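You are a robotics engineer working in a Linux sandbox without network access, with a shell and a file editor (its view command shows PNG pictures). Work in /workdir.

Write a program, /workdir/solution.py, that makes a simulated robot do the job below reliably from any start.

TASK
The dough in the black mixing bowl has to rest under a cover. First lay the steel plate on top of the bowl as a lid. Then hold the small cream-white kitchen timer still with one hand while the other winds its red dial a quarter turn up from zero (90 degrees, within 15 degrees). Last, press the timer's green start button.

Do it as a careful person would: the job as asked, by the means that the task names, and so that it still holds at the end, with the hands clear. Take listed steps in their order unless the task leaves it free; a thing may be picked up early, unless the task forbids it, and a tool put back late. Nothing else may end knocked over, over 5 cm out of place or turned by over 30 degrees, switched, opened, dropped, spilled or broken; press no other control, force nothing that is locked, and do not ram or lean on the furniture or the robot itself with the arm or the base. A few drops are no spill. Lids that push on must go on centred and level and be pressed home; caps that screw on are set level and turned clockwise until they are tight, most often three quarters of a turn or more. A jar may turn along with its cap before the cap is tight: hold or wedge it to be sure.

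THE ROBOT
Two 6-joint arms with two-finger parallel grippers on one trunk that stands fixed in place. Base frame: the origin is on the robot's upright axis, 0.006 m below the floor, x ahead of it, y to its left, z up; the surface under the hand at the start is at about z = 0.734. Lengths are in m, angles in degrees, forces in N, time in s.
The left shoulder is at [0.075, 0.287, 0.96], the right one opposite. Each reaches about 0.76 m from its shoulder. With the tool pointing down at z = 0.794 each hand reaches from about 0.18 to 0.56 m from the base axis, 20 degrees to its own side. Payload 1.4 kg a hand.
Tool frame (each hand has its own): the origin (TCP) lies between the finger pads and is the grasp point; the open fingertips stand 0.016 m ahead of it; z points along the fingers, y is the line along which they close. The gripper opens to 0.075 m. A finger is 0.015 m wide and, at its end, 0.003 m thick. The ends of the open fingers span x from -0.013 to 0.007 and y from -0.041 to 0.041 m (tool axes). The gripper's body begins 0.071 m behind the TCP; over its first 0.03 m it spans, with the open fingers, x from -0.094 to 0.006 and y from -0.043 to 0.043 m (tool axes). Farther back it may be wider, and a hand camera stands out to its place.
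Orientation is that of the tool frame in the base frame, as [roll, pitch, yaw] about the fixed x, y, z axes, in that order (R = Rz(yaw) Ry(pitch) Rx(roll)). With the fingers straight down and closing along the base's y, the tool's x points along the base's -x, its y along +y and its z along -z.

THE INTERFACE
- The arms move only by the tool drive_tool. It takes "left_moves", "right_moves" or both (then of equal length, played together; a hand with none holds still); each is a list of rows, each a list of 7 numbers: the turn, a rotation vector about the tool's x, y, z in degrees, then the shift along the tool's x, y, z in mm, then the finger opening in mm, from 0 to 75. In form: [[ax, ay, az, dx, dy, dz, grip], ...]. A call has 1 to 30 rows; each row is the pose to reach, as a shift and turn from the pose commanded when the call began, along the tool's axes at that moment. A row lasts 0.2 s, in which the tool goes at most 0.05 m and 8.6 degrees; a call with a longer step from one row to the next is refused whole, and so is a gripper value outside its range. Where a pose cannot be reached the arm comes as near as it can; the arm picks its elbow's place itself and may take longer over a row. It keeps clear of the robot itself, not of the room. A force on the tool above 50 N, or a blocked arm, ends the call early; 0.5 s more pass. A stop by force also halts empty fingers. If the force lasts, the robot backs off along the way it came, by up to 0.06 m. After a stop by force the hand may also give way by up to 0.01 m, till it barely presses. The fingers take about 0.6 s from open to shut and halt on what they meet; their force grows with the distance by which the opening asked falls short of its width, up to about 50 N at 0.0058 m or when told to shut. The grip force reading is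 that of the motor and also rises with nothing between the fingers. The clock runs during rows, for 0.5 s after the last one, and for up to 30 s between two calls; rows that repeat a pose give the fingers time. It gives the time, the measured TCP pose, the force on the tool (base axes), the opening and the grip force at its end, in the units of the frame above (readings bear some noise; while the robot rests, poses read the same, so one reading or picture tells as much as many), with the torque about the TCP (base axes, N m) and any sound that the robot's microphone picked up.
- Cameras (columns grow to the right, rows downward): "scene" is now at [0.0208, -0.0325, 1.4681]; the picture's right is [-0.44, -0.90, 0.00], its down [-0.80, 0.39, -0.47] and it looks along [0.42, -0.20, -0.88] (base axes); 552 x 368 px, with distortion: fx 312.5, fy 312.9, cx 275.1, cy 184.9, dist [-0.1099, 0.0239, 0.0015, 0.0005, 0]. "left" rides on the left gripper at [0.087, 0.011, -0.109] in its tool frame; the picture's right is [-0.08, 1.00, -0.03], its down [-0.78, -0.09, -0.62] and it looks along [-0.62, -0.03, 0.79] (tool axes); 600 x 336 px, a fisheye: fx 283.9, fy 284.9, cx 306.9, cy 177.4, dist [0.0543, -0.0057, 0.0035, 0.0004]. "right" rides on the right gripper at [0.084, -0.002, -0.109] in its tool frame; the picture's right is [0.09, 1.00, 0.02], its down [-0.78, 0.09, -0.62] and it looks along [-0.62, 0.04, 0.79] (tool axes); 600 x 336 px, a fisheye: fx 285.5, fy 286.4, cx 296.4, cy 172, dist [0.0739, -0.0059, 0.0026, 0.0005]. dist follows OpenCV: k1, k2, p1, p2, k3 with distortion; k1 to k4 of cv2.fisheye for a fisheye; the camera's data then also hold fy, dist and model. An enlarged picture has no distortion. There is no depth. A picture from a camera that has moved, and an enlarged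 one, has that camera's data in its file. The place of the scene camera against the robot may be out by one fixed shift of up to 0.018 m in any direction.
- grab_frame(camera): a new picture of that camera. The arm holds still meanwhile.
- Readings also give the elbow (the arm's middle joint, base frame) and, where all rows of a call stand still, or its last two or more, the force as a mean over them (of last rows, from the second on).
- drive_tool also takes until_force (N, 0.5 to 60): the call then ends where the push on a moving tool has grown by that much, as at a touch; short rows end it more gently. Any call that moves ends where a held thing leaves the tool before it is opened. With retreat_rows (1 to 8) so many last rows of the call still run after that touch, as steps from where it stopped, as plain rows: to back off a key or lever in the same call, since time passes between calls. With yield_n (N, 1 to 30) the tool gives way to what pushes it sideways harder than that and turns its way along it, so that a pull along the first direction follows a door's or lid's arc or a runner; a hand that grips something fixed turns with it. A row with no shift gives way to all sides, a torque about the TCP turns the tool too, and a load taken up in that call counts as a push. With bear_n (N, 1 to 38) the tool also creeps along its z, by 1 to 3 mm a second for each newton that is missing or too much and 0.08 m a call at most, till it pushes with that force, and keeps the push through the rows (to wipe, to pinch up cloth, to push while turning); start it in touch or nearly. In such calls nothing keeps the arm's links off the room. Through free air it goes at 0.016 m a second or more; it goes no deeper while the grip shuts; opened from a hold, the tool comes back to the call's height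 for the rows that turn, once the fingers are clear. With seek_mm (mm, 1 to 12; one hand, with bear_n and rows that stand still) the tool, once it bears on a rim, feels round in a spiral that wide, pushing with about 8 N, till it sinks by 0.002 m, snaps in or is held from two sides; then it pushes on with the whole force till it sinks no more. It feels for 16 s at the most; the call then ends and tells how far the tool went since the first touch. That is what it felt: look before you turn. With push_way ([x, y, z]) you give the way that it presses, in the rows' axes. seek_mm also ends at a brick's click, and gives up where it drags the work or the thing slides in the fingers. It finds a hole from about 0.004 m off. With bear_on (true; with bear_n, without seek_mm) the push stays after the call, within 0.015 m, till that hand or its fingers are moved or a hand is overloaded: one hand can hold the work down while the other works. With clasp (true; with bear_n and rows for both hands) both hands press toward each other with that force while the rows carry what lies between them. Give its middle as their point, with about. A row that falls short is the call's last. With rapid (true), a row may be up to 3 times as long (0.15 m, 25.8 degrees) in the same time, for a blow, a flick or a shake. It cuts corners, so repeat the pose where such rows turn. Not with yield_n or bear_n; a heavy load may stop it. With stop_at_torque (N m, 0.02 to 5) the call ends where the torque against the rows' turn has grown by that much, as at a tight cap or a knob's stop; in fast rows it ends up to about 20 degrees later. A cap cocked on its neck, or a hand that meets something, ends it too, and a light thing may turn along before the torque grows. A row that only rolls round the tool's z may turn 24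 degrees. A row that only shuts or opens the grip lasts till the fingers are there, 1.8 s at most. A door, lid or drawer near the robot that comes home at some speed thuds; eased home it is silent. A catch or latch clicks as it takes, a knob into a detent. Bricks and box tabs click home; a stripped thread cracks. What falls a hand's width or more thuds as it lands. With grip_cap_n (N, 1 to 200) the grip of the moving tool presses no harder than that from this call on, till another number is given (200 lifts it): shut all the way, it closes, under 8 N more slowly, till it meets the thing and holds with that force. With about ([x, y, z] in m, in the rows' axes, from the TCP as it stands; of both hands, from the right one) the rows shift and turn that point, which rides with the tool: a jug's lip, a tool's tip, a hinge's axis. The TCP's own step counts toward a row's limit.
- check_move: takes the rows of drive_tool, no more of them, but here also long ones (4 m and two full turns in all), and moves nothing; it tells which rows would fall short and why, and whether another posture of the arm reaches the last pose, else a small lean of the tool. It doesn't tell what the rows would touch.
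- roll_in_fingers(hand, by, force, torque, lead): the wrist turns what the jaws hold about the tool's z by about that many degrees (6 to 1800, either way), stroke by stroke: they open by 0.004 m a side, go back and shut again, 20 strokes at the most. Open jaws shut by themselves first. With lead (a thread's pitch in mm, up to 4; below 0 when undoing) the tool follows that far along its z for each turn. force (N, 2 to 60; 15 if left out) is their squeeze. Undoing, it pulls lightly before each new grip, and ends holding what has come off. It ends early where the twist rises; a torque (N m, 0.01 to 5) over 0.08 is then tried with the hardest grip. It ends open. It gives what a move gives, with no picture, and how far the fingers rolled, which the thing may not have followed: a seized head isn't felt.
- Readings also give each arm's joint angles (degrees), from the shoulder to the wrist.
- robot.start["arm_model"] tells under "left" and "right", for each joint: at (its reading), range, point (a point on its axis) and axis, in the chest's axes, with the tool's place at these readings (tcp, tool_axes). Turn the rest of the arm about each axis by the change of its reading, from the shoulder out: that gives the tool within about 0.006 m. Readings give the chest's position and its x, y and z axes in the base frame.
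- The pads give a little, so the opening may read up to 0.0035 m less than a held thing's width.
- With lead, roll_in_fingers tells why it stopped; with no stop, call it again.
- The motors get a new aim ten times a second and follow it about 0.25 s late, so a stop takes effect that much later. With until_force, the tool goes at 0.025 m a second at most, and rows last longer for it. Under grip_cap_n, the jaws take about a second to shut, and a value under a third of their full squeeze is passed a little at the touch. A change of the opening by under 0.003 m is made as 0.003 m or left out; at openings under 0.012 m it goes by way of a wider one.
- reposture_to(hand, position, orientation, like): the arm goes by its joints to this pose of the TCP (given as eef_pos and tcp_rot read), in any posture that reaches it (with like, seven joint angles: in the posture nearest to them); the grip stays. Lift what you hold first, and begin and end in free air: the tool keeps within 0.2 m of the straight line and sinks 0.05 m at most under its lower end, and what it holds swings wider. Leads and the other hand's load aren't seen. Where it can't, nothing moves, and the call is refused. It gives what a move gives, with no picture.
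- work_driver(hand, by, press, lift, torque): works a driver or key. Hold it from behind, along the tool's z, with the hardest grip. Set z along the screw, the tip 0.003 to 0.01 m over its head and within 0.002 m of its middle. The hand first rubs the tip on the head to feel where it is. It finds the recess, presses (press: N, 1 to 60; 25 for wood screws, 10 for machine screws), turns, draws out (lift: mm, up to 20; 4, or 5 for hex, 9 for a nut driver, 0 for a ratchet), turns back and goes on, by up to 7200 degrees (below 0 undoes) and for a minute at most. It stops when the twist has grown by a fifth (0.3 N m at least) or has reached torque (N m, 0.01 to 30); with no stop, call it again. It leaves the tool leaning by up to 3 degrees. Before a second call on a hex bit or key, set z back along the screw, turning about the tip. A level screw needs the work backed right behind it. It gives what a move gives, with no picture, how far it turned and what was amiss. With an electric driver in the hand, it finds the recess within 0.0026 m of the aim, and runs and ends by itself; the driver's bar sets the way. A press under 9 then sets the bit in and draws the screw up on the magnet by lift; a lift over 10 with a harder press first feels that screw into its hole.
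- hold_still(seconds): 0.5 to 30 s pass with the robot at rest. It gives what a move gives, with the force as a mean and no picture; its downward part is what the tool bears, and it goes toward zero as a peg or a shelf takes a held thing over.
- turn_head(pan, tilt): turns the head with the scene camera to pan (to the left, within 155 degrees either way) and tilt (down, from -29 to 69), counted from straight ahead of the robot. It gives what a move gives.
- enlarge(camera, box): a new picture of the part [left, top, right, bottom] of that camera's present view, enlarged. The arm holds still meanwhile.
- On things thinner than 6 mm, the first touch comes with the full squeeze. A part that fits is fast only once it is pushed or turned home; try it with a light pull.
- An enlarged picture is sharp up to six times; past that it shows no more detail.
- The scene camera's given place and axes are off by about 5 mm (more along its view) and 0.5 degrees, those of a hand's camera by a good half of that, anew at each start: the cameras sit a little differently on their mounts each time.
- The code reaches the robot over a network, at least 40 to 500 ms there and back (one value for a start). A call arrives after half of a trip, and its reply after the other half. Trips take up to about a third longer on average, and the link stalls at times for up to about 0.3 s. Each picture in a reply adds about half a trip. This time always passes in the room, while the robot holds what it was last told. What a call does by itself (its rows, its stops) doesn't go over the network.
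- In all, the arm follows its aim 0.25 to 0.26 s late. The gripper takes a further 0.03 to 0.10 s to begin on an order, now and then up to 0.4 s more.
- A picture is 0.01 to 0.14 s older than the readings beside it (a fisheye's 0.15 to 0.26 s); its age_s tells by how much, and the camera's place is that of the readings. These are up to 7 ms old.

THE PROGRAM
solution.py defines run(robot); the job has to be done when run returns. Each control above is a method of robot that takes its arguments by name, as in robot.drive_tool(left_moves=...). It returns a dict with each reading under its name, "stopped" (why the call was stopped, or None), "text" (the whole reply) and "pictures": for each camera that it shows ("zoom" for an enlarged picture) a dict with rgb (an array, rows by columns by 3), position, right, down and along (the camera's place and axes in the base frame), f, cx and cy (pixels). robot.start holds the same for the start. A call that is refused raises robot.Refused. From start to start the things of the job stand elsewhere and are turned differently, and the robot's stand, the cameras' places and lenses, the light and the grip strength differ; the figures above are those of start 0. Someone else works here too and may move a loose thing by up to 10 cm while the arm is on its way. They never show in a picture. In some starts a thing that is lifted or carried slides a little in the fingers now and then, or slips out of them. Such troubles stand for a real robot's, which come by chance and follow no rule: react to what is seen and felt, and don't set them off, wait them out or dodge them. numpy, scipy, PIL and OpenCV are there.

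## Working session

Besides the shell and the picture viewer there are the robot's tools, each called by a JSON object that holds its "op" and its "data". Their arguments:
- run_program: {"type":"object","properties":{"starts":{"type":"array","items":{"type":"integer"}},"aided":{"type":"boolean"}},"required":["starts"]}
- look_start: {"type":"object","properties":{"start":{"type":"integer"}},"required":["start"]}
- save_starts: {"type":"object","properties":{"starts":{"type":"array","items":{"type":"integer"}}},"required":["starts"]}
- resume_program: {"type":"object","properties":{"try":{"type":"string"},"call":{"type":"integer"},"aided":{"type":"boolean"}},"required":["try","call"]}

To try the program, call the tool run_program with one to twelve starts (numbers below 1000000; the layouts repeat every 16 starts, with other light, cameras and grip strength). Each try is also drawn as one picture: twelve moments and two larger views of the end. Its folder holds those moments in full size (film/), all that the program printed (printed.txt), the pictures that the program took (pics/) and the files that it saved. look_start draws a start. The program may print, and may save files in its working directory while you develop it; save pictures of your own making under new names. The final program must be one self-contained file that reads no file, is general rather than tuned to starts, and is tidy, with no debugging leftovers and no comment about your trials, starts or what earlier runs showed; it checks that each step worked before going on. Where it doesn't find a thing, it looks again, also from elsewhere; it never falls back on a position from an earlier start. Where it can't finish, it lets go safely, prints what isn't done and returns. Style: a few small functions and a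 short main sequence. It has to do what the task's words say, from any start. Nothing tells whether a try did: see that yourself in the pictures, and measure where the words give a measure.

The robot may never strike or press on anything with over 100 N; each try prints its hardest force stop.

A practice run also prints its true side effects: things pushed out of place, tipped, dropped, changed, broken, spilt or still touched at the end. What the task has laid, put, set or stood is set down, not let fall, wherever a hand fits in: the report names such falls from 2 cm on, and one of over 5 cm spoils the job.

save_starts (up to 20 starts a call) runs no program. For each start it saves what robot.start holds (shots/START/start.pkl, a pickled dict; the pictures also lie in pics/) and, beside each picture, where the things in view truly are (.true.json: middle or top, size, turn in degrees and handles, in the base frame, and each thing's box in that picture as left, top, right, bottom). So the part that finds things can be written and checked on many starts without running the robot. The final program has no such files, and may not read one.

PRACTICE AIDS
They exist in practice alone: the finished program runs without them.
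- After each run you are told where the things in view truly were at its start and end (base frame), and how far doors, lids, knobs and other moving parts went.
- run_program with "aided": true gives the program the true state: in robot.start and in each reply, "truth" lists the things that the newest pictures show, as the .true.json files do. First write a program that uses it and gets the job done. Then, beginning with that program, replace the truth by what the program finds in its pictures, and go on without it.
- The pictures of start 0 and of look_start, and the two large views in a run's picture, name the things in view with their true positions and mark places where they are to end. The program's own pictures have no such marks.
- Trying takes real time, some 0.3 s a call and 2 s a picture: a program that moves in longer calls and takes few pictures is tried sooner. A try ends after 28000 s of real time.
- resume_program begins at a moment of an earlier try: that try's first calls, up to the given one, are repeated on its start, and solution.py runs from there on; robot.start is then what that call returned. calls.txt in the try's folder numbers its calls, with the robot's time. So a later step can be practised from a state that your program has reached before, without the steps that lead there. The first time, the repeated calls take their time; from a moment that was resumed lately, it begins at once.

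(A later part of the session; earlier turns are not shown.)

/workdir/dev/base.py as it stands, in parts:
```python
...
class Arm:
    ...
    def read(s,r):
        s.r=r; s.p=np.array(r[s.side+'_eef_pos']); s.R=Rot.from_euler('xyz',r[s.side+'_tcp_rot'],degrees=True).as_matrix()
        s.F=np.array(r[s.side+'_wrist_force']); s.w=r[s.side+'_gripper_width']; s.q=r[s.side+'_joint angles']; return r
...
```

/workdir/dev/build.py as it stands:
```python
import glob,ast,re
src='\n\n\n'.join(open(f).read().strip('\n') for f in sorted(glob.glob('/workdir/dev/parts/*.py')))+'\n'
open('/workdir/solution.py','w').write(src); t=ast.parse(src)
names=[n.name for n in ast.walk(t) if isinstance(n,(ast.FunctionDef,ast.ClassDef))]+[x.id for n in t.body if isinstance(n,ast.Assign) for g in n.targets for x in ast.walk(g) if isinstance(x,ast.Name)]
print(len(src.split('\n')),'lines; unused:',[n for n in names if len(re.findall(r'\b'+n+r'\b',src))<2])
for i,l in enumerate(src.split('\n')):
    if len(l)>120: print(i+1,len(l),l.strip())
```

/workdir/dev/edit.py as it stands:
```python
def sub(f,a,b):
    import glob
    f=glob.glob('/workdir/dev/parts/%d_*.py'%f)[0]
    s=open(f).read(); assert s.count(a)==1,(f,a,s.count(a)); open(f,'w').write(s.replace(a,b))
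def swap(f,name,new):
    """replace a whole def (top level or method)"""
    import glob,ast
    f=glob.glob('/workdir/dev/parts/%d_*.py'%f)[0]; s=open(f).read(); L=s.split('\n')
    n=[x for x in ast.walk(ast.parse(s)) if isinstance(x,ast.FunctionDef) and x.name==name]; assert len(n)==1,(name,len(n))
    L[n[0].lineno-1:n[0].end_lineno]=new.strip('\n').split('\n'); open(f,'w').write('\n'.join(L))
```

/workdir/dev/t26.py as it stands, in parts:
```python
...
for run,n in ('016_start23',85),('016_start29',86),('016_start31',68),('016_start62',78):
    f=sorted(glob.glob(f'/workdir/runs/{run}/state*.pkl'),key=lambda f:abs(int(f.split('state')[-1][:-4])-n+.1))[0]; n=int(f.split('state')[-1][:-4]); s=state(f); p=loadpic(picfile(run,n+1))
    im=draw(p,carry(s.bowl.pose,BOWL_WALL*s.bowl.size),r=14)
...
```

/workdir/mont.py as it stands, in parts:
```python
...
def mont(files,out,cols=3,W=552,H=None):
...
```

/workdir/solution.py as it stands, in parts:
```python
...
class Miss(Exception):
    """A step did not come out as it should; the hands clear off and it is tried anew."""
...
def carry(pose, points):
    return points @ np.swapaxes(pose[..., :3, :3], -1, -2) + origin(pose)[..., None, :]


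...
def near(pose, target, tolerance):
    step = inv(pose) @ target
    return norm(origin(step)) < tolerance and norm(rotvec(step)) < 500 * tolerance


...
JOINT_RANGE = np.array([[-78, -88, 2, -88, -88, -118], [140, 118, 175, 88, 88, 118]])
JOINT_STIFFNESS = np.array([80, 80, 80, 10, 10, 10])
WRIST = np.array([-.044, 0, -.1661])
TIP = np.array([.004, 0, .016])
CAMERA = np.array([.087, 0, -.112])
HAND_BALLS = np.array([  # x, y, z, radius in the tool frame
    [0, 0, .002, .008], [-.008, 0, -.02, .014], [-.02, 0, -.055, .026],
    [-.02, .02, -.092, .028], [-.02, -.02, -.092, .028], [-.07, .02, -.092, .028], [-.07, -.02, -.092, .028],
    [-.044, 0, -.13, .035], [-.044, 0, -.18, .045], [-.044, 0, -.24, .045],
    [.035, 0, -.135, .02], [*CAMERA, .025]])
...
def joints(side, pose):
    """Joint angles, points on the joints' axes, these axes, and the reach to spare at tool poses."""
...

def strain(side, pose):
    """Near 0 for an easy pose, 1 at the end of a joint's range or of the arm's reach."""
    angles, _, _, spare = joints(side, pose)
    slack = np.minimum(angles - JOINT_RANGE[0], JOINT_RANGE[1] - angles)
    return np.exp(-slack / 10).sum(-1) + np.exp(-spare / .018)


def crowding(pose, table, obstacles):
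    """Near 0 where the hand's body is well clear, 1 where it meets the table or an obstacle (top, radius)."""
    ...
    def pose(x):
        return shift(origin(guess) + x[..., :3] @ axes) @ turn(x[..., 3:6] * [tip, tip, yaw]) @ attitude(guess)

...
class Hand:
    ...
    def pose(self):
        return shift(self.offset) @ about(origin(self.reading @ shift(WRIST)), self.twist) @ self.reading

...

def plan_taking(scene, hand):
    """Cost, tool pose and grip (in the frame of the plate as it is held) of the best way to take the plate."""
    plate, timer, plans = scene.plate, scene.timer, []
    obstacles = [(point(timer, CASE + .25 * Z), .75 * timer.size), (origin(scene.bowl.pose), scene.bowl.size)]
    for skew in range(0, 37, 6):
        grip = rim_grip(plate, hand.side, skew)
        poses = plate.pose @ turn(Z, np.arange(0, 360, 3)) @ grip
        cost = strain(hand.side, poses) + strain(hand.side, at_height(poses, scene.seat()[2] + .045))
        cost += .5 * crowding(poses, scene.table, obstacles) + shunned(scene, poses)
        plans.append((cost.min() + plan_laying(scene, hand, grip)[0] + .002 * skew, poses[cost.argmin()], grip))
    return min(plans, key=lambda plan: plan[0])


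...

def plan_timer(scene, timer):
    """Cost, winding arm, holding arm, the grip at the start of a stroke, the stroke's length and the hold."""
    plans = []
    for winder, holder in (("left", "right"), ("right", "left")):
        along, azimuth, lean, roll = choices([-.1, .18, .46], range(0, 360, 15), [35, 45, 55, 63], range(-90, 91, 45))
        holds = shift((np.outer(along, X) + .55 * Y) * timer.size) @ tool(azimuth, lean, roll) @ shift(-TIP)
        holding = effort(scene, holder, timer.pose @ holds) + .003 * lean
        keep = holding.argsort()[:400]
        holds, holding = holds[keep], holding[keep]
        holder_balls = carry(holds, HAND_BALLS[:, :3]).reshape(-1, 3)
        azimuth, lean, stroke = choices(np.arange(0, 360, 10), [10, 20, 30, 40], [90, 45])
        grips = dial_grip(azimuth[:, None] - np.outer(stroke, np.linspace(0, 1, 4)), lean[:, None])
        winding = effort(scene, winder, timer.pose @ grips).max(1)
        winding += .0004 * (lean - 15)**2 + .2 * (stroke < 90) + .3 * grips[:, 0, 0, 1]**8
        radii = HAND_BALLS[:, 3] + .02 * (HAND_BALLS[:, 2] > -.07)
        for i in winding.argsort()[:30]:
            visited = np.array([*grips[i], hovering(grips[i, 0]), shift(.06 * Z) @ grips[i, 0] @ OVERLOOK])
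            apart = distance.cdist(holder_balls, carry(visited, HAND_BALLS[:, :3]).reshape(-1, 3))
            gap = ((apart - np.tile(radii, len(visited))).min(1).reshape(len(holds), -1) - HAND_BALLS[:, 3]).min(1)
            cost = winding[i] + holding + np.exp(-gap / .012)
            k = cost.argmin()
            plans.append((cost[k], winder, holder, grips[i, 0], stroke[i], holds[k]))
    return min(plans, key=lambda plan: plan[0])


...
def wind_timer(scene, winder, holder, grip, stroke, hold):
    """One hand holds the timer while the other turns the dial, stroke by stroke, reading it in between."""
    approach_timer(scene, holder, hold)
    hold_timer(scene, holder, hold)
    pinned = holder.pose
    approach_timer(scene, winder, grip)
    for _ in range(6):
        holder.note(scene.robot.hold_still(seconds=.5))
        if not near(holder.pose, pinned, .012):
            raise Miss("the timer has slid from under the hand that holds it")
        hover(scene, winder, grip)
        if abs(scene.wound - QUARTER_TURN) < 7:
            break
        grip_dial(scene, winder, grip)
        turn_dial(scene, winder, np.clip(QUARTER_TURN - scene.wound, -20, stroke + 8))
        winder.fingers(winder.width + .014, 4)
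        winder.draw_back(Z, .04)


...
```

```bash
cd /workdir/dev && python3 - <<'E'
from edit import *
sub(1,'''WRIST = np.array([-.044, 0, -.1661])
''','''BODY_EDGE = np.array([.164, .861])  # x, z of the front top edge of the robot's body
WRIST = np.array([-.044, 0, -.1661])
''')
swap(1,'strain','''
def strain(side, pose):
    """Near 0 for an easy pose, 1 at the end of a joint's range or of the arm's reach, or at the robot's body."""
    angles, _, _, spare = joints(side, pose)
    slack = np.minimum(angles - JOINT_RANGE[0], JOINT_RANGE[1] - angles)
    clear = norm(np.maximum(0, carry(pose, HAND_BALLS[:, :3])[..., ::2] - BODY_EDGE), axis=-1) - HAND_BALLS[:, 3]
    return np.exp(-slack / 10).sum(-1) + np.exp(-spare / .018) + np.exp(-clear.min(-1) / .012)
''')
sub(6,'''        if not near(holder.pose, pinned, .012):
            raise Miss("the timer has slid from under the hand that holds it")''','''        if holder.force[2] < 7 or not near(holder.pose, pinned, .012):
            raise Miss("the timer is not held fast")''')
E
cd .. && python3 dev/build.py; cat > dev/cmp.py <<'E'
import pickle,glob,sys,time,numpy as np
np.set_printoptions(precision=2,suppress=True,linewidth=200)
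def load(f):
    G={}; exec(open(f).read(),G); return G
A,B=load('/workdir/dev/final_032.py'),load('/workdir/solution.py')
def clear(G,p):
    return (np.linalg.norm(np.maximum(0,G['carry'](p,G['HAND_BALLS'][:,:3])[...,::2]-B['BODY_EDGE']),axis=-1)-G['HAND_BALLS'][:,3]).min()
for d in sorted(glob.glob('/workdir/runs/01[69]*')+glob.glob('/workdir/runs/030*')):
    fs=sorted(glob.glob(d+'/state*.pkl'),key=lambda f:int(f.split('state')[-1][:-4]))
    if not fs: continue
    sc,hs=pickle.load(open(fs[0],'rb')); line=d.split('/')[-1].replace('start','')
    for G in A,B:
        scene=G['Scene'](None); vars(scene).update({k:(G['Thing'](*v) if k in('plate','bowl','timer') else v) for k,v in sc.items()}); hands={}
        for side,v in hs.items():
            h=hands[side]=object.__new__(G['Hand']); vars(h).update(v)
        t=time.time()
        c,w,h,g,s,hold=G['plan_timer'](scene,scene.timer)
        tk=min([(*G['plan_taking'](scene,x),x.side) for x in hands.values()],key=lambda p:p[0])
        line+=' | %.2f %s %d cl %.3f take %.2f %s cl %.3f %.1fs'%(c,w[0],s,clear(G,scene.timer.pose@hold),tk[0],tk[3][0],clear(G,tk[1]),time.time()-t)
    print(line)
E
python3 dev/cmp.py
```

```text
1020 lines; unused: ['run']
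016_20 | 0.89 r 45 cl 0.182 take 0.14 l cl 0.121 0.1s | 0.89 r 45 cl 0.182 take 0.14 l cl 0.121 0.1s
016_22 | 0.89 l 45 cl 0.230 take 0.36 l cl 0.117 0.1s | 0.89 l 45 cl 0.230 take 0.36 l cl 0.117 0.1s
016_23 | 0.87 l 45 cl 0.079 take 0.30 r cl 0.064 0.1s | 0.88 l 45 cl 0.079 take 0.30 r cl 0.071 0.1s
016_24 | 0.74 l 90 cl 0.096 take 0.71 l cl 0.115 0.1s | 0.75 l 90 cl 0.096 take 0.71 l cl 0.115 0.1s
016_27 | 0.65 r 45 cl 0.103 take 0.37 l cl 0.108 0.1s | 0.65 r 45 cl 0.103 take 0.37 l cl 0.108 0.1s
016_28 | 0.50 r 90 cl 0.102 take 0.52 r cl 0.092 0.1s | 0.50 r 90 cl 0.102 take 0.52 r cl 0.092 0.1s
016_29 | 0.64 l 90 cl 0.028 take 0.16 l cl 0.082 0.1s | 0.70 l 90 cl 0.034 take 0.16 l cl 0.082 0.1s
016_31 | 0.33 l 90 cl 0.133 take 0.13 r cl 0.054 0.1s | 0.33 l 90 cl 0.133 take 0.14 r cl 0.061 0.1s
016_62 | 0.86 r 45 cl 0.229 take 6.57 l cl 0.130 0.1s | 0.86 r 45 cl 0.229 take 6.57 l cl 0.130 0.1s
019_32 | 0.91 r 45 cl 0.276 take 0.17 r cl 0.073 0.1s | 0.91 r 45 cl 0.276 take 0.17 r cl 0.073 0.1s
019_33 | 1.10 r 45 cl 0.256 take 0.27 r cl 0.047 0.1s | 1.10 r 45 cl 0.256 take 0.28 r cl 0.063 0.1s
019_34 | 0.40 r 90 cl 0.151 take 0.24 l cl 0.043 0.1s | 0.40 r 90 cl 0.151 take 0.26 l cl 0.050 0.1s
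019_37 | 0.28 l 90 cl 0.049 take 0.12 r cl 0.035 0.1s | 0.29 l 90 cl 0.070 take 0.15 r cl 0.051 0.1s
019_51 | 0.71 l 90 cl 0.095 take 4.57 l cl 0.121 0.1s | 0.71 l 90 cl 0.095 take 4.57 l cl 0.121 0.1s
019_57 | 15363.00 l 90 cl 0.091 take 0.67 l cl 0.090 0.1s | 15363.88 l 90 cl 0.091 take 0.67 l cl 0.090 0.1s
019_58 | 1044.57 l 90 cl 0.044 take 0.75 l cl 0.162 0.1s | 1044.60 l 90 cl 0.044 take 0.75 l cl 0.162 0.1s
019_78 | 1.05 l 45 cl 0.173 take 10.30 l cl 0.141 0.1s | 1.05 l 45 cl 0.173 take 10.30 l cl 0.141 0.1s
030_1609 | 5552.42 l 90 cl 0.093 take 0.54 l cl 0.138 0.1s | 5553.33 l 90 cl 0.093 take 0.54 l cl 0.138 0.1s
030_1613 | 0.62 l 90 cl 0.037 take 0.19 l cl 0.087 0.1s | 0.65 l 90 cl 0.043 take 0.19 l cl 0.087 0.1s
030_20 | 0.89 r 45 cl 0.182 take 0.14 l cl 0.120 0.1s | 0.89 r 45 cl 0.182 take 0.14 l cl 0.120 0.1s
030_23 | 0.87 l 45 cl 0.079 take 0.30 r cl 0.064 0.1s | 0.87 l 45 cl 0.079 take 0.30 r cl 0.071 0.1s
030_28 | 0.50 r 90 cl 0.102 take 0.52 r cl 0.092 0.1s | 0.50 r 90 cl 0.102 take 0.52 r cl 0.092 0.1s
030_33 | 1.10 r 45 cl 0.256 take 0.27 r cl 0.047 0.1s | 1.10 r 45 cl 0.256 take 0.28 r cl 0.063 0.1s
```

{"op": "run_program", "data": {"starts": [4801,4803,4804,4806,4807,4808,4809,4810,4811,4812,4813,4814]}}

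```text
start 4801: the program ran to its end; ended at 311 s after 266 calls; force stops 0; side effects: none; picture: runs/036_start4801/film.png
truly, at the start (base frame, m): steel plate middle [0.358, -0.128, 0.741], turned -82.0 degrees; mixing bowl middle [0.69, -0.018, 0.779], turned -90.0 degrees; kitchen timer middle [0.522, 0.144, 0.74], turned -6.0 degrees; timer dial middle [0.505, 0.128, 0.758], turned to 0.0 degrees (shut 0.0, open 180.0); timer start button middle [0.545, 0.122, 0.752], slid to -0.0 (shut 0.0, open 0.002); bamboo mat strip middle [0.689, 0.067, 0.731], turned to 0.0 degrees (shut -100.0, open 100.0); bamboo mat strip middle [0.692, 0.068, 0.733], turned to -0.2 degrees (shut -10.0, open 270.0); onion dough middle [0.689, -0.01, 0.763]; bamboo mat strip middle [0.71, 0.03, 0.731], turned to -0.0 degrees (shut -100.0, open 100.0); bamboo mat strip middle [0.713, 0.032, 0.733], turned to 0.2 degrees (shut -100.0, open 100.0)
truly, at the end (base frame, m): steel plate middle [0.691, -0.013, 0.835], turned -136.0 degrees; mixing bowl middle [0.689, -0.018, 0.779], turned -89.0 degrees; kitchen timer middle [0.526, 0.141, 0.74], turned -6.0 degrees; timer dial middle [0.508, 0.125, 0.758], turned to 90.0 degrees (shut 0.0, open 180.0); timer start button middle [0.548, 0.119, 0.752], slid to -0.0 (shut 0.0, open 0.002)
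truly, parts that move: timer dial turns from 0 (shut) to 180 (open) degrees: 0 at the start, 0 to 90 on the way, 90 at the end; timer start button slides from 0 (shut) to 2 (open) mm: -0 at the start, -0 to 1.8 on the way, -0 at the end; bamboo mat strip turns from -100 (shut) to 100 (open) degrees: 0 at the start, 0 to 0 on the way, -0 at the end; bamboo mat strip turns from -10 (shut) to 270 (open) degrees: -0.2 at the start, -0.3 to -0.2 on the way, -0.3 at the end; bamboo mat strip turns from -100 (shut) to 100 (open) degrees: -0 at the start, -0 to -0 on the way, -0 at the end; bamboo mat strip turns from -100 (shut) to 100 (open) degrees: 0.2 at the start, 0.2 to 0.3 on the way, 0.2 at the end; bamboo mat strip turns from -10 (shut) to 270 (open) degrees: -0.1 at the start, -0.1 to -0.1 on the way, -0.1 at the end; bamboo mat strip turns from -100 (shut) to 100 (open) degrees: -0 at the start, -0 to -0 on the way, -0 at the end
Done.

start 4803: the program ran to its end; ended at 253 s after 247 calls; force stops 0; side effects: none; picture: runs/036_start4803/film.png
truly, at the start (base frame, m): steel plate middle [0.4, -0.149, 0.827], turned 71.0 degrees; mixing bowl middle [0.746, 0.045, 0.869], turned -91.0 degrees; kitchen timer middle [0.41, 0.148, 0.826], turned 66.0 degrees; timer dial middle [0.42, 0.126, 0.845], turned to 0.0 degrees (shut 0.0, open 180.0); timer start button middle [0.438, 0.164, 0.839], slid to -0.0 (shut 0.0, open 0.002); bamboo mat strip middle [0.585, -0.293, 0.818], turned to -0.1 degrees (shut -10.0, open 270.0); bamboo mat strip middle [0.585, -0.293, 0.816], turned to 0.0 degrees (shut -100.0, open 100.0); bamboo mat strip middle [0.629, -0.293, 0.818], turned to 0.1 degrees (shut -100.0, open 100.0); bamboo mat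 strip middle [0.629, -0.293, 0.816], turned to -0.0 degrees (shut -100.0, open 100.0); bamboo mat strip middle [0.674, -0.293, 0.818], turned to 0.0 degrees (shut -100.0, open 100.0); bamboo mat middle [0.675, -0.293, 0.816], turned -90.0 degrees; small wooden spoon middle [0.709, -0.287, 0.826], turned 32.0 degrees; bamboo mat strip middle [0.72, -0.292, 0.818], turned to -0.0 degrees (shut -100.0, open 100.0); bamboo mat strip middle [0.72, -0.292, 0.816], turned to 0.0 degrees (shut -100.0, open 100.0); bamboo mat strip middle [0.764, -0.292, 0.818], turned to 0.0 degrees (shut -100.0, open 100.0); bamboo mat strip middle [0.748, 0.138, 0.816], turned to -0.0 degrees (shut -100.0, open 100.0)
truly, at the end (base frame, m): steel plate middle [0.746, 0.044, 0.93], turned 120.0 degrees; mixing bowl middle [0.746, 0.045, 0.869], turned -91.0 degrees; kitchen timer middle [0.41, 0.148, 0.826], turned 67.0 degrees; timer dial middle [0.421, 0.125, 0.845], turned to 90.0 degrees (shut 0.0, open 180.0); timer start button middle [0.438, 0.163, 0.839], slid to -0.0 (shut 0.0, open 0.002)
truly, parts that move: timer dial turns from 0 (shut) to 180 (open) degrees: 0 at the start, 0 to 90 on the way, 90 at the end; timer start button slides from 0 (shut) to 2 (open) mm: -0 at the start, -0 to 2 on the way, -0 at the end; bamboo mat strip turns from -10 (shut) to 270 (open) degrees: -0.1 at the start, -0.1 to -0.1 on the way, -0.1 at the end; bamboo mat strip turns from -100 (shut) to 100 (open) degrees: 0 at the start, 0 to 0 on the way, 0 at the end; bamboo mat strip turns from -100 (shut) to 100 (open) degrees: 0.1 at the start, 0.1 to 0.1 on the way, 0.1 at the end; bamboo mat strip turns from -100 (shut) to 100 (open) degrees: -0 at the start, -0 to -0 on the way, -0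 at the end; bamboo mat strip turns from -100 (shut) to 100 (open) degrees: 0 at the start, 0 to 0 on the way, 0 at the end; bamboo mat strip turns from -100 (shut) to 100 (open) degrees: -0 at the start, -0 to -0 on the way, -0 at the end
the plate has been moved
Done.

start 4804: the program ran to its end; ended at 308 s after 241 calls; force stops 0; side effects: none; picture: runs/036_start4804/film.png
truly, at the start (base frame, m): steel plate middle [0.467, -0.085, 0.719], turned -65.0 degrees; mixing bowl middle [0.69, 0.111, 0.755], turned -84.0 degrees; kitchen timer middle [0.473, 0.16, 0.718], turned 9.0 degrees; timer dial middle [0.461, 0.141, 0.736], turned to 0.0 degrees (shut 0.0, open 180.0); timer start button middle [0.499, 0.145, 0.731], slid to -0.0 (shut 0.0, open 0.002); bamboo mat strip middle [0.587, -0.206, 0.712], turned to -0.1 degrees (shut -10.0, open 270.0); bamboo mat strip middle [0.587, -0.206, 0.71], turned to 0.0 degrees (shut -100.0, open 100.0); bamboo mat strip middle [0.626, -0.209, 0.712], turned to 0.2 degrees (shut -100.0, open 100.0); small wooden spoon middle [0.654, -0.161, 0.719], turned -50.0 degrees; bamboo mat strip middle [0.667, -0.212, 0.712], turned to -0.0 degrees (shut -100.0, open 100.0); bamboo mat strip middle [0.707, -0.214, 0.712], turned to 0.0 degrees (shut -100.0, open 100.0); onion dough middle [0.687, 0.118, 0.74]; bamboo mat strip middle [0.746, -0.217, 0.712], turned to -0.0 degrees (shut -100.0, open 100.0)
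truly, at the end (base frame, m): steel plate middle [0.696, 0.111, 0.809], turned -23.0 degrees; mixing bowl middle [0.69, 0.111, 0.755], turned -84.0 degrees; kitchen timer middle [0.475, 0.154, 0.718], turned 10.0 degrees; timer dial middle [0.463, 0.135, 0.736], turned to 90.0 degrees (shut 0.0, open 180.0); timer start button middle [0.502, 0.14, 0.731], slid to -0.0 (shut 0.0, open 0.002)
truly, parts that move: timer dial turns from 0 (shut) to 180 (open) degrees: 0 at the start, 0 to 90.2 on the way, 90 at the end; timer start button slides from 0 (shut) to 2 (open) mm: -0 at the start, -0 to 1.8 on the way, -0 at the end; bamboo mat strip turns from -10 (shut) to 270 (open) degrees: -0.1 at the start, -0.1 to -0.1 on the way, -0.1 at the end; bamboo mat strip turns from -100 (shut) to 100 (open) degrees: 0 at the start, 0 to 0 on the way, 0 at the end; bamboo mat strip turns from -100 (shut) to 100 (open) degrees: 0.2 at the start, 0.2 to 0.2 on the way, 0.2 at the end; bamboo mat strip turns from -100 (shut) to 100 (open) degrees: -0 at the start, -0 to -0 on the way, -0 at the end; bamboo mat strip turns from -100 (shut) to 100 (open) degrees: 0 at the start, 0 to 0 on the way, 0 at the end; bamboo mat strip turns from -100 (shut) to 100 (open) degrees: -0 at the start, -0 to -0 on the way, -0 at the end
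Done.

start 4806: the program ran to its end; ended at 226 s after 235 calls; force stops 0; side effects: none; picture: runs/036_start4806/film.png
truly, at the start (base frame, m): steel plate middle [0.456, -0.049, 0.801], turned 105.0 degrees; mixing bowl middle [0.688, 0.102, 0.841], turned -85.0 degrees; kitchen timer middle [0.494, 0.169, 0.799], turned -80.0 degrees; timer dial middle [0.473, 0.182, 0.819], turned to 0.0 degrees (shut 0.0, open 180.0); timer start button middle [0.479, 0.14, 0.813], slid to -0.0 (shut 0.0, open 0.002); bamboo mat strip middle [0.627, -0.28, 0.792], turned to -0.1 degrees (shut -10.0, open 270.0); bamboo mat strip middle [0.627, -0.28, 0.79], turned to 0.0 degrees (shut -100.0, open 100.0); bamboo mat strip middle [0.678, 0.192, 0.79], turned to 0.0 degrees (shut -100.0, open 100.0); bamboo mat strip middle [0.681, 0.194, 0.792], turned to -0.2 degrees (shut -10.0, open 270.0)
truly, at the end (base frame, m): steel plate middle [0.691, 0.099, 0.901], turned 121.0 degrees; mixing bowl middle [0.688, 0.102, 0.841], turned -85.0 degrees; kitchen timer middle [0.491, 0.166, 0.799], turned -76.0 degrees; timer dial middle [0.47, 0.178, 0.819], turned to 90.0 degrees (shut 0.0, open 180.0); timer start button middle [0.478, 0.136, 0.813], slid to -0.0 (shut 0.0, open 0.002)
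truly, parts that move: timer dial turns from 0 (shut) to 180 (open) degrees: 0 at the start, 0 to 90 on the way, 90 at the end; timer start button slides from 0 (shut) to 2 (open) mm: -0 at the start, -0 to 2 on the way, -0 at the end; bamboo mat strip turns from -10 (shut) to 270 (open) degrees: -0.1 at the start, -0.1 to -0.1 on the way, -0.1 at the end; bamboo mat strip turns from -100 (shut) to 100 (open) degrees: 0 at the start, 0 to 0 on the way, 0 at the end; bamboo mat strip turns from -100 (shut) to 100 (open) degrees: 0 at the start, -0.1 to 0 on the way, 0 at the end; bamboo mat strip turns from -10 (shut) to 270 (open) degrees: -0.2 at the start, -0.3 to -0.1 on the way, -0.2 at the end; bamboo mat strip turns from -100 (shut) to 100 (open) degrees: -0 at the start, -0.1 to -0 on the way, -0 at the end; bamboo mat strip turns from -100 (shut) to 100 (open) degrees: 0.1 at the start, 0.1 to 0.4 on the way, 0.2 at the end
Done.

start 4807: the program ran to its end; ended at 270 s after 250 calls; force stops 0; side effects: none; picture: runs/036_start4807/film.png
truly, at the start (base frame, m): steel plate middle [0.383, -0.102, 0.726], turned -107.0 degrees; mixing bowl middle [0.694, -0.011, 0.763], turned -92.0 degrees; kitchen timer middle [0.447, 0.17, 0.726], turned 89.0 degrees; timer dial middle [0.462, 0.157, 0.744], turned to 0.0 degrees (shut 0.0, open 180.0); timer start button middle [0.463, 0.191, 0.739], slid to -0.0 (shut 0.0, open 0.002); bamboo mat strip middle [0.516, -0.347, 0.719], turned to -0.1 degrees (shut -10.0, open 270.0); bamboo mat strip middle [0.516, -0.347, 0.716], turned to 0.0 degrees (shut -100.0, open 100.0); bamboo mat strip middle [0.554, -0.348, 0.719], turned to 0.1 degrees (shut -100.0, open 100.0); bamboo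 mat strip middle [0.554, -0.348, 0.716], turned to -0.0 degrees (shut -100.0, open 100.0); bamboo mat strip middle [0.594, -0.349, 0.719], turned to -0.0 degrees (shut -100.0, open 100.0); bamboo mat strip middle [0.634, -0.35, 0.719], turned to 0.0 degrees (shut -100.0, open 100.0)
truly, at the end (base frame, m): steel plate middle [0.697, -0.008, 0.816], turned -147.0 degrees; mixing bowl middle [0.694, -0.011, 0.762], turned -92.0 degrees; kitchen timer middle [0.441, 0.16, 0.726], turned 91.0 degrees; timer dial middle [0.456, 0.147, 0.744], turned to 90.0 degrees (shut 0.0, open 180.0); timer start button middle [0.456, 0.181, 0.739], slid to -0.0 (shut 0.0, open 0.002)
truly, parts that move: timer dial turns from 0 (shut) to 180 (open) degrees: 0 at the start, 0 to 90.3 on the way, 90 at the end; timer start button slides from 0 (shut) to 2 (open) mm: -0 at the start, -0 to 1.9 on the way, -0 at the end; bamboo mat strip turns from -10 (shut) to 270 (open) degrees: -0.1 at the start, -0.1 to -0.1 on the way, -0.1 at the end; bamboo mat strip turns from -100 (shut) to 100 (open) degrees: 0 at the start, 0 to 0 on the way, 0 at the end; bamboo mat strip turns from -100 (shut) to 100 (open) degrees: 0.1 at the start, 0.1 to 0.1 on the way, 0.1 at the end; bamboo mat strip turns from -100 (shut) to 100 (open) degrees: -0 at the start, -0 to -0 on the way, -0 at the end; bamboo mat strip turns from -100 (shut) to 100 (open) degrees: -0 at the start, -0 to -0 on the way, -0 at the end; bamboo mat strip turns from -100 (shut) to 100 (open) degrees: 0 at the start, 0 to 0 on the way, 0 at the end
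Done.

start 4808: the program ran to its end; ended at 254 s after 207 calls; force stops 0; side effects: none; picture: runs/036_start4808/film.png
truly, at the start (base frame, m): steel plate middle [0.409, -0.154, 0.786], turned 143.0 degrees; mixing bowl middle [0.697, 0.027, 0.826], turned -90.0 degrees; kitchen timer middle [0.4, 0.21, 0.786], turned 94.0 degrees; timer dial middle [0.417, 0.196, 0.808], turned to 0.0 degrees (shut 0.0, open 180.0); timer start button middle [0.416, 0.234, 0.801], slid to -0.0 (shut 0.0, open 0.002); bamboo mat strip middle [0.584, -0.345, 0.778], turned to -0.1 degrees (shut -10.0, open 270.0); bamboo mat strip middle [0.584, -0.345, 0.775], turned to 0.0 degrees (shut -100.0, open 100.0); bamboo mat strip middle [0.626, -0.334, 0.778], turned to 0.1 degrees (shut -100.0, open 100.0); bamboo mat strip middle [0.626, -0.334, 0.775], turned to -0.0 degrees (shut -100.0, open 100.0); bamboo mat strip middle [0.67, -0.322, 0.778], turned to 0.0 degrees (shut -100.0, open 100.0); bamboo mat middle [0.671, -0.322, 0.775], turned -76.0 degrees
truly, at the end (base frame, m): steel plate middle [0.705, 0.022, 0.886], turned -169.0 degrees; mixing bowl middle [0.697, 0.027, 0.826], turned -90.0 degrees; kitchen timer middle [0.4, 0.21, 0.786], turned 94.0 degrees; timer dial middle [0.417, 0.196, 0.808], turned to 90.0 degrees (shut 0.0, open 180.0); timer start button middle [0.415, 0.233, 0.801], slid to -0.0 (shut 0.0, open 0.002)
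truly, parts that move: timer dial turns from 0 (shut) to 180 (open) degrees: 0 at the start, 0 to 90.5 on the way, 90 at the end; timer start button slides from 0 (shut) to 2 (open) mm: -0 at the start, -0 to 1.9 on the way, -0 at the end; bamboo mat strip turns from -10 (shut) to 270 (open) degrees: -0.1 at the start, -0.1 to -0.1 on the way, -0.1 at the end; bamboo mat strip turns from -100 (shut) to 100 (open) degrees: 0 at the start, 0 to 0 on the way, 0 at the end; bamboo mat strip turns from -100 (shut) to 100 (open) degrees: 0.1 at the start, 0.1 to 0.1 on the way, 0.1 at the end; bamboo mat strip turns from -100 (shut) to 100 (open) degrees: -0 at the start, -0 to -0 on the way, -0 at the end; bamboo mat strip turns from -100 (shut) to 100 (open) degrees: 0 at the start, 0 to 0 on the way, 0 at the end; bamboo mat strip turns from -100 (shut) to 100 (open) degrees: 0 at the start, 0 to 0 on the way, 0 at the end
Done.

start 4809: the program ran to its end; ended at 467 s after 326 calls; force stops 0; side effects: none; picture: runs/036_start4809/film.png
truly, at the start (base frame, m): steel plate middle [0.494, 0.4, 0.797], turned -85.0 degrees; mixing bowl middle [0.559, 0.72, 0.837], turned -44.0 degrees; kitchen timer middle [0.296, 0.536, 0.796], turned -43.0 degrees; timer dial middle [0.272, 0.533, 0.816], turned to 0.0 degrees (shut 0.0, open 180.0); timer start button middle [0.301, 0.505, 0.81], slid to -0.0 (shut 0.0, open 0.002)
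truly, at the end (base frame, m): steel plate middle [0.562, 0.721, 0.897], turned -47.0 degrees; mixing bowl middle [0.558, 0.72, 0.837], turned -44.0 degrees; kitchen timer middle [0.293, 0.527, 0.796], turned -43.0 degrees; timer dial middle [0.269, 0.525, 0.816], turned to 90.0 degrees (shut 0.0, open 180.0); timer start button middle [0.298, 0.496, 0.81], slid to -0.0 (shut 0.0, open 0.002)
truly, parts that move: timer dial turns from 0 (shut) to 180 (open) degrees: 0 at the start, 0 to 90.2 on the way, 90 at the end; timer start button slides from 0 (shut) to 2 (open) mm: -0 at the start, -0 to 2 on the way, -0 at the end; bamboo mat strip turns from -10 (shut) to 270 (open) degrees: -0.1 at the start, -0.1 to -0.1 on the way, -0.1 at the end; bamboo mat strip turns from -100 (shut) to 100 (open) degrees: -0 at the start, -0 to -0 on the way, -0 at the end; bamboo mat strip turns from -100 (shut) to 100 (open) degrees: 0.2 at the start, 0.2 to 0.2 on the way, 0.2 at the end; bamboo mat strip turns from -100 (shut) to 100 (open) degrees: 0 at the start, -0.1 to 0 on the way, -0 at the end; bamboo mat strip turns from -10 (shut) to 270 (open) degrees: -0.2 at the start, -0.2 to -0.2 on the way, -0.2 at the end; bamboo mat strip turns from -100 (shut) to 100 (open) degrees: -0 at the start, -0.1 to -0 on the way, -0 at the end
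Done.

start 4810: the program ran to its end; ended at 361 s after 315 calls; force stops 0; side effects: none; picture: runs/036_start4810/film.png
truly, at the start (base frame, m): steel plate middle [0.515, 0.282, 0.797], turned -37.0 degrees; mixing bowl middle [0.677, 0.593, 0.837], turned -50.0 degrees; kitchen timer middle [0.304, 0.548, 0.797], turned 110.0 degrees; timer dial middle [0.325, 0.54, 0.818], turned to 0.0 degrees (shut 0.0, open 180.0); timer start button middle [0.313, 0.577, 0.812], slid to -0.0 (shut 0.0, open 0.002)
truly, at the end (base frame, m): steel plate middle [0.682, 0.596, 0.896], turned 12.0 degrees; mixing bowl middle [0.676, 0.593, 0.837], turned -50.0 degrees; kitchen timer middle [0.301, 0.563, 0.797], turned 111.0 degrees; timer dial middle [0.322, 0.555, 0.818], turned to 90.0 degrees (shut 0.0, open 180.0); timer start button middle [0.309, 0.591, 0.812], slid to -0.0 (shut 0.0, open 0.002)
truly, parts that move: timer dial turns from 0 (shut) to 180 (open) degrees: 0 at the start, 0 to 90 on the way, 90 at the end; timer start button slides from 0 (shut) to 2 (open) mm: -0 at the start, -0 to 2.2 on the way, -0 at the end; bamboo mat strip turns from -100 (shut) to 100 (open) degrees: -0 at the start, -0 to -0 on the way, -0 at the end; bamboo mat strip turns from -10 (shut) to 270 (open) degrees: -0.2 at the start, -0.3 to -0.2 on the way, -0.2 at the end; bamboo mat strip turns from -100 (shut) to 100 (open) degrees: -0 at the start, -0 to -0 on the way, -0 at the end; bamboo mat strip turns from -100 (shut) to 100 (open) degrees: 0.2 at the start, 0.2 to 0.4 on the way, 0.2 at the end; bamboo mat strip turns from -10 (shut) to 270 (open) degrees: -0.1 at the start, -0.1 to -0.1 on the way, -0.1 at the end; bamboo mat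 strip turns from -100 (shut) to 100 (open) degrees: -0 at the start, -0 to -0 on the way, -0 at the end
Done.

start 4811: the program ran to its end; ended at 353 s after 273 calls; force stops 0; side effects: none; picture: runs/036_start4811/film.png
truly, at the start (base frame, m): steel plate middle [0.422, -0.125, 0.738], turned -72.0 degrees; mixing bowl middle [0.705, 0.008, 0.775], turned -90.0 degrees; kitchen timer middle [0.392, 0.17, 0.737], turned 36.0 degrees; timer dial middle [0.391, 0.148, 0.754], turned to 0.0 degrees (shut 0.0, open 180.0); timer start button middle [0.42, 0.169, 0.749], slid to -0.0 (shut 0.0, open 0.002); bamboo mat strip middle [0.627, -0.298, 0.731], turned to -0.1 degrees (shut -10.0, open 270.0); bamboo mat strip middle [0.627, -0.298, 0.729], turned to -0.1 degrees (shut -100.0, open 100.0)
truly, at the end (base frame, m): steel plate middle [0.707, 0.013, 0.83], turned -88.0 degrees; mixing bowl middle [0.704, 0.008, 0.775], turned -90.0 degrees; kitchen timer middle [0.392, 0.169, 0.737], turned 36.0 degrees; timer dial middle [0.39, 0.148, 0.754], turned to 90.0 degrees (shut 0.0, open 180.0); timer start button middle [0.42, 0.169, 0.749], slid to -0.0 (shut 0.0, open 0.002)
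truly, parts that move: timer dial turns from 0 (shut) to 180 (open) degrees: 0 at the start, 0 to 90 on the way, 90 at the end; timer start button slides from 0 (shut) to 2 (open) mm: -0 at the start, -0 to 1.8 on the way, -0 at the end; bamboo mat strip turns from -10 (shut) to 270 (open) degrees: -0.1 at the start, -0.1 to -0.1 on the way, -0.1 at the end; bamboo mat strip turns from -100 (shut) to 100 (open) degrees: -0.1 at the start, -0.1 to -0.1 on the way, -0.1 at the end; bamboo mat strip turns from -100 (shut) to 100 (open) degrees: 0 at the start, 0 to 0 on the way, -0 at the end; bamboo mat strip turns from -10 (shut) to 270 (open) degrees: -0.2 at the start, -0.2 to -0.2 on the way, -0.2 at the end; bamboo mat strip turns from -100 (shut) to 100 (open) degrees: -0 at the start, -0 to -0 on the way, -0 at the end; bamboo mat strip turns from -100 (shut) to 100 (open) degrees: 0.2 at the start, 0.2 to 0.3 on the way, 0.2 at the end
the left arm stopped: stopped in row 2 (left hand): the held thing left the tool; the commanded pose is now the measured one
Done.

start 4812: the program ran to its end; ended at 282 s after 267 calls; force stops 0; side effects: none; picture: runs/036_start4812/film.png
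truly, at the start (base frame, m): steel plate middle [0.435, -0.256, 0.76], turned -158.0 degrees; mixing bowl middle [0.703, -0.048, 0.798], turned -96.0 degrees; kitchen timer middle [0.432, -0.058, 0.76], turned 131.0 degrees; timer dial middle [0.453, -0.058, 0.78], turned to 0.0 degrees (shut 0.0, open 180.0); timer start button middle [0.43, -0.029, 0.774], slid to -0.0 (shut 0.0, open 0.002); bamboo mat strip middle [0.553, -0.348, 0.752], turned to -0.1 degrees (shut -10.0, open 270.0); bamboo mat strip middle [0.553, -0.348, 0.75], turned to 0.0 degrees (shut -100.0, open 100.0); bamboo mat strip middle [0.591, -0.36, 0.752], turned to 0.1 degrees (shut -100.0, open 100.0); bamboo mat strip middle [0.632, -0.373, 0.752], turned to 0.0 degrees (shut -100.0, open 100.0); small wooden spoon middle [0.681, -0.254, 0.759], turned -16.0 degrees; bamboo mat strip middle [0.672, -0.386, 0.752], turned to 0.0 degrees (shut -100.0, open 100.0); onion dough middle [0.702, -0.04, 0.781]; bamboo mat strip middle [0.711, -0.398, 0.752], turned to -0.0 degrees (shut -100.0, open 100.0)
truly, at the end (base frame, m): steel plate middle [0.705, -0.047, 0.854], turned 162.0 degrees; mixing bowl middle [0.703, -0.048, 0.798], turned -96.0 degrees; kitchen timer middle [0.433, -0.058, 0.76], turned 130.0 degrees; timer dial middle [0.454, -0.059, 0.78], turned to 90.0 degrees (shut 0.0, open 180.0); timer start button middle [0.431, -0.03, 0.774], slid to -0.0 (shut 0.0, open 0.002)
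truly, parts that move: timer dial turns from 0 (shut) to 180 (open) degrees: 0 at the start, 0 to 90.1 on the way, 90 at the end; timer start button slides from 0 (shut) to 2 (open) mm: -0 at the start, -0 to 1.2 on the way, -0 at the end; bamboo mat strip turns from -10 (shut) to 270 (open) degrees: -0.1 at the start, -0.1 to -0.1 on the way, -0.1 at the end; bamboo mat strip turns from -100 (shut) to 100 (open) degrees: 0 at the start, 0 to 0 on the way, 0 at the end; bamboo mat strip turns from -100 (shut) to 100 (open) degrees: 0.1 at the start, 0.1 to 0.1 on the way, 0.1 at the end; bamboo mat strip turns from -100 (shut) to 100 (open) degrees: 0 at the start, 0 to 0 on the way, 0 at the end; bamboo mat strip turns from -100 (shut) to 100 (open) degrees: 0 at the start, 0 to 0 on the way, 0 at the end; bamboo mat strip turns from -100 (shut) to 100 (open) degrees: -0 at the start, -0 to -0 on the way, -0 at the end
the right arm stopped: stopped in row 4 (right hand): the held thing left the tool; the commanded pose is now the measured one
the right arm stopped: stopped in row 3 (right hand): the held thing left the tool; the commanded pose is now the measured one
Done.

start 4813: the program ran to its end; ended at 211 s after 192 calls; force stops 0; side effects: none; picture: runs/036_start4813/film.png
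truly, at the start (base frame, m): steel plate middle [0.4, -0.172, 0.734], turned 136.0 degrees; mixing bowl middle [0.667, 0.028, 0.771], turned -85.0 degrees; kitchen timer middle [0.356, 0.177, 0.734], turned 113.0 degrees; timer dial middle [0.377, 0.17, 0.753], turned to 0.0 degrees (shut 0.0, open 180.0); timer start button middle [0.363, 0.206, 0.748], slid to -0.0 (shut 0.0, open 0.002); bamboo mat strip middle [0.532, -0.376, 0.726], turned to -0.1 degrees (shut -10.0, open 270.0); bamboo mat strip middle [0.532, -0.376, 0.724], turned to -0.1 degrees (shut -100.0, open 100.0); bamboo mat strip middle [0.567, -0.36, 0.726], turned to 0.3 degrees (shut -100.0, open 100.0); bamboo mat strip middle [0.567, -0.36, 0.724], turned to 0.1 degrees (shut -100.0, open 100.0); bamboo mat strip middle [0.603, -0.344, 0.727], turned to -0.1 degrees (shut -100.0, open 100.0); bamboo mat middle [0.602, -0.344, 0.724], turned -66.0 degrees; bamboo mat strip middle [0.639, -0.328, 0.726], turned to -0.1 degrees (shut -100.0, open 100.0); bamboo mat strip middle [0.638, -0.328, 0.724], turned to -0.1 degrees (shut -100.0, open 100.0); bamboo mat strip middle [0.66, 0.11, 0.724], turned to 0.0 degrees (shut -100.0, open 100.0); bamboo mat strip middle [0.662, 0.112, 0.727], turned to -0.2 degrees (shut -10.0, open 270.0)
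truly, at the end (base frame, m): steel plate middle [0.671, 0.023, 0.825], turned 176.0 degrees; mixing bowl middle [0.667, 0.028, 0.771], turned -85.0 degrees; kitchen timer middle [0.357, 0.174, 0.734], turned 111.0 degrees; timer dial middle [0.378, 0.166, 0.753], turned to 90.0 degrees (shut 0.0, open 180.0); timer start button middle [0.365, 0.203, 0.748], slid to -0.0 (shut 0.0, open 0.002)
truly, parts that move: timer dial turns from 0 (shut) to 180 (open) degrees: 0 at the start, 0 to 91.4 on the way, 90 at the end; timer start button slides from 0 (shut) to 2 (open) mm: -0 at the start, -0 to 1.5 on the way, -0 at the end; bamboo mat strip turns from -10 (shut) to 270 (open) degrees: -0.1 at the start, -0.1 to -0.1 on the way, -0.1 at the end; bamboo mat strip turns from -100 (shut) to 100 (open) degrees: -0.1 at the start, -0.1 to -0.1 on the way, -0.1 at the end; bamboo mat strip turns from -100 (shut) to 100 (open) degrees: 0.3 at the start, 0.3 to 0.3 on the way, 0.3 at the end; bamboo mat strip turns from -100 (shut) to 100 (open) degrees: 0.1 at the start, 0.1 to 0.1 on the way, 0.1 at the end; bamboo mat strip turns from -100 (shut) to 100 (open) degrees: -0.1 at the start, -0.1 to -0.1 on the way, -0.1 at the end; bamboo mat strip turns from -100 (shut) to 100 (open) degrees: -0.1 at the start, -0.1 to -0.1 on the way, -0.1 at the end
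Done.

start 4814: the program ran to its end; ended at 263 s after 257 calls; force stops 0; side effects: none; picture: runs/036_start4814/film.png
truly, at the start (base frame, m): steel plate middle [0.428, -0.187, 0.818], turned 106.0 degrees; mixing bowl middle [0.789, 0.064, 0.859], turned -94.0 degrees; kitchen timer middle [0.488, 0.122, 0.817], turned 48.0 degrees; timer dial middle [0.49, 0.098, 0.836], turned to 0.0 degrees (shut 0.0, open 180.0); timer start button middle [0.52, 0.129, 0.831], slid to -0.0 (shut 0.0, open 0.002); bamboo mat strip middle [0.584, -0.29, 0.81], turned to -0.1 degrees (shut -10.0, open 270.0); bamboo mat strip middle [0.584, -0.29, 0.807], turned to -0.0 degrees (shut -100.0, open 100.0); bamboo mat strip middle [0.626, -0.285, 0.81], turned to 0.2 degrees (shut -100.0, open 100.0); bamboo mat strip middle [0.671, -0.279, 0.81], turned to -0.0 degrees (shut -100.0, open 100.0); bamboo mat strip middle [0.715, -0.273, 0.81], turned to -0.0 degrees (shut -100.0, open 100.0); small wooden spoon middle [0.739, -0.248, 0.818], turned -69.0 degrees; bamboo mat strip middle [0.757, -0.267, 0.81], turned to 0.0 degrees (shut -100.0, open 100.0)
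truly, at the end (base frame, m): steel plate middle [0.797, 0.058, 0.919], turned 164.0 degrees; mixing bowl middle [0.788, 0.064, 0.859], turned -94.0 degrees; kitchen timer middle [0.49, 0.122, 0.817], turned 47.0 degrees; timer dial middle [0.493, 0.097, 0.836], turned to 90.0 degrees (shut 0.0, open 180.0); timer start button middle [0.522, 0.128, 0.831], slid to -0.0 (shut 0.0, open 0.002)
truly, parts that move: timer dial turns from 0 (shut) to 180 (open) degrees: 0 at the start, 0 to 90.1 on the way, 90 at the end; timer start button slides from 0 (shut) to 2 (open) mm: -0 at the start, -0 to 1.4 on the way, -0 at the end; bamboo mat strip turns from -10 (shut) to 270 (open) degrees: -0.1 at the start, -0.1 to -0.1 on the way, -0.1 at the end; bamboo mat strip turns from -100 (shut) to 100 (open) degrees: -0 at the start, -0 to -0 on the way, -0 at the end; bamboo mat strip turns from -100 (shut) to 100 (open) degrees: 0.2 at the start, 0.2 to 0.2 on the way, 0.2 at the end; bamboo mat strip turns from -100 (shut) to 100 (open) degrees: -0 at the start, -0 to -0 on the way, -0 at the end; bamboo mat strip turns from -100 (shut) to 100 (open) degrees: -0 at the start, -0 to -0 on the way, -0 at the end; bamboo mat strip turns from -100 (shut) to 100 (open) degrees: 0 at the start, 0 to 0 on the way, 0 at the end
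Done.
```

```bash
cd /workdir && cp solution.py dev/final_036.py && cat mont.py && ls runs/036_start4812/film runs/036_start4812/pics | head -80 && python3 - <<'E'
from mont import mont
import glob
fs=[]
for d in sorted(glob.glob('runs/036_*')):
    z=sorted(glob.glob(d+'/pics/*zoom*.png')); fs+=z[-2:]
mont(fs,'pics/end036.png',6,260)
E
```

```text
import sys,cv2,numpy as np,os
def mont(files,out,cols=3,W=552,H=None):
    ims=[]
    for f in files:
        im=cv2.imread(f) if isinstance(f,str) else f
        s=W/im.shape[1]
        if H: s=min(s,H/im.shape[0])
        im=cv2.resize(im,None,fx=s,fy=s,interpolation=cv2.INTER_AREA if s<1 else cv2.INTER_CUBIC)
        if isinstance(f,str): cv2.putText(im,'/'.join(f.split('/')[-3::2])[:-4],(3,14),0,0.45,(0,255,255),1)
        ims.append(im)
    h=max(i.shape[0] for i in ims); w=max(i.shape[1] for i in ims)
    ims=[np.pad(i,((0,h-i.shape[0]),(0,w-i.shape[1]),(0,0))) for i in ims]
    while len(ims)%cols: ims.append(np.zeros_like(ims[0]))
    cv2.imwrite(out,np.vstack([np.hstack(ims[j:j+cols]) for j in range(0,len(ims),cols)]))
if __name__=='__main__':
    mont(sys.argv[4:],sys.argv[1],int(sys.argv[2]),int(sys.argv[3]))
runs/036_start4812/film:
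00_0s.png
01_14s.png
02_37s.png
03_50s.png
04_72s.png
05_84s.png
06_115s.png
07_141s.png
08_167s.png
09_208s.png
10_241s.png
11_282s.png

runs/036_start4812/pics:
000_left.json
000_left.png
000_right.json
000_right.png
000_scene.json
000_scene.png
006_scene.json
006_scene.png
008_scene.json
008_scene.png
009_zoom.json
009_zoom.png
010_zoom.json
010_zoom.png
011_zoom.json
011_zoom.png
013_right.json
013_right.png
016_right.json
016_right.png
019_right.json
019_right.png
040_zoom.json
040_zoom.png
051_scene.json
051_scene.png
052_zoom.json
052_zoom.png
053_scene.json
053_scene.png
054_zoom.json
054_zoom.png
056_right.json
056_right.png
059_right.json
059_right.png
062_right.json
062_right.png
090_scene.json
090_scene.png
091_zoom.json
091_zoom.png
092_scene.json
092_scene.png
093_zoom.json
093_zoom.png
095_right.json
095_right.png
098_right.json
098_right.png
100_right.json
100_right.png
123_zoom.json
123_zoom.png
132_zoom.json
132_zoom.png
133_zoom.json
133_zoom.png
149_zoom.json
149_zoom.png
164_scene.json
164_scene.png
165_zoom.json
165_zoom.png
166_zoom.json
```

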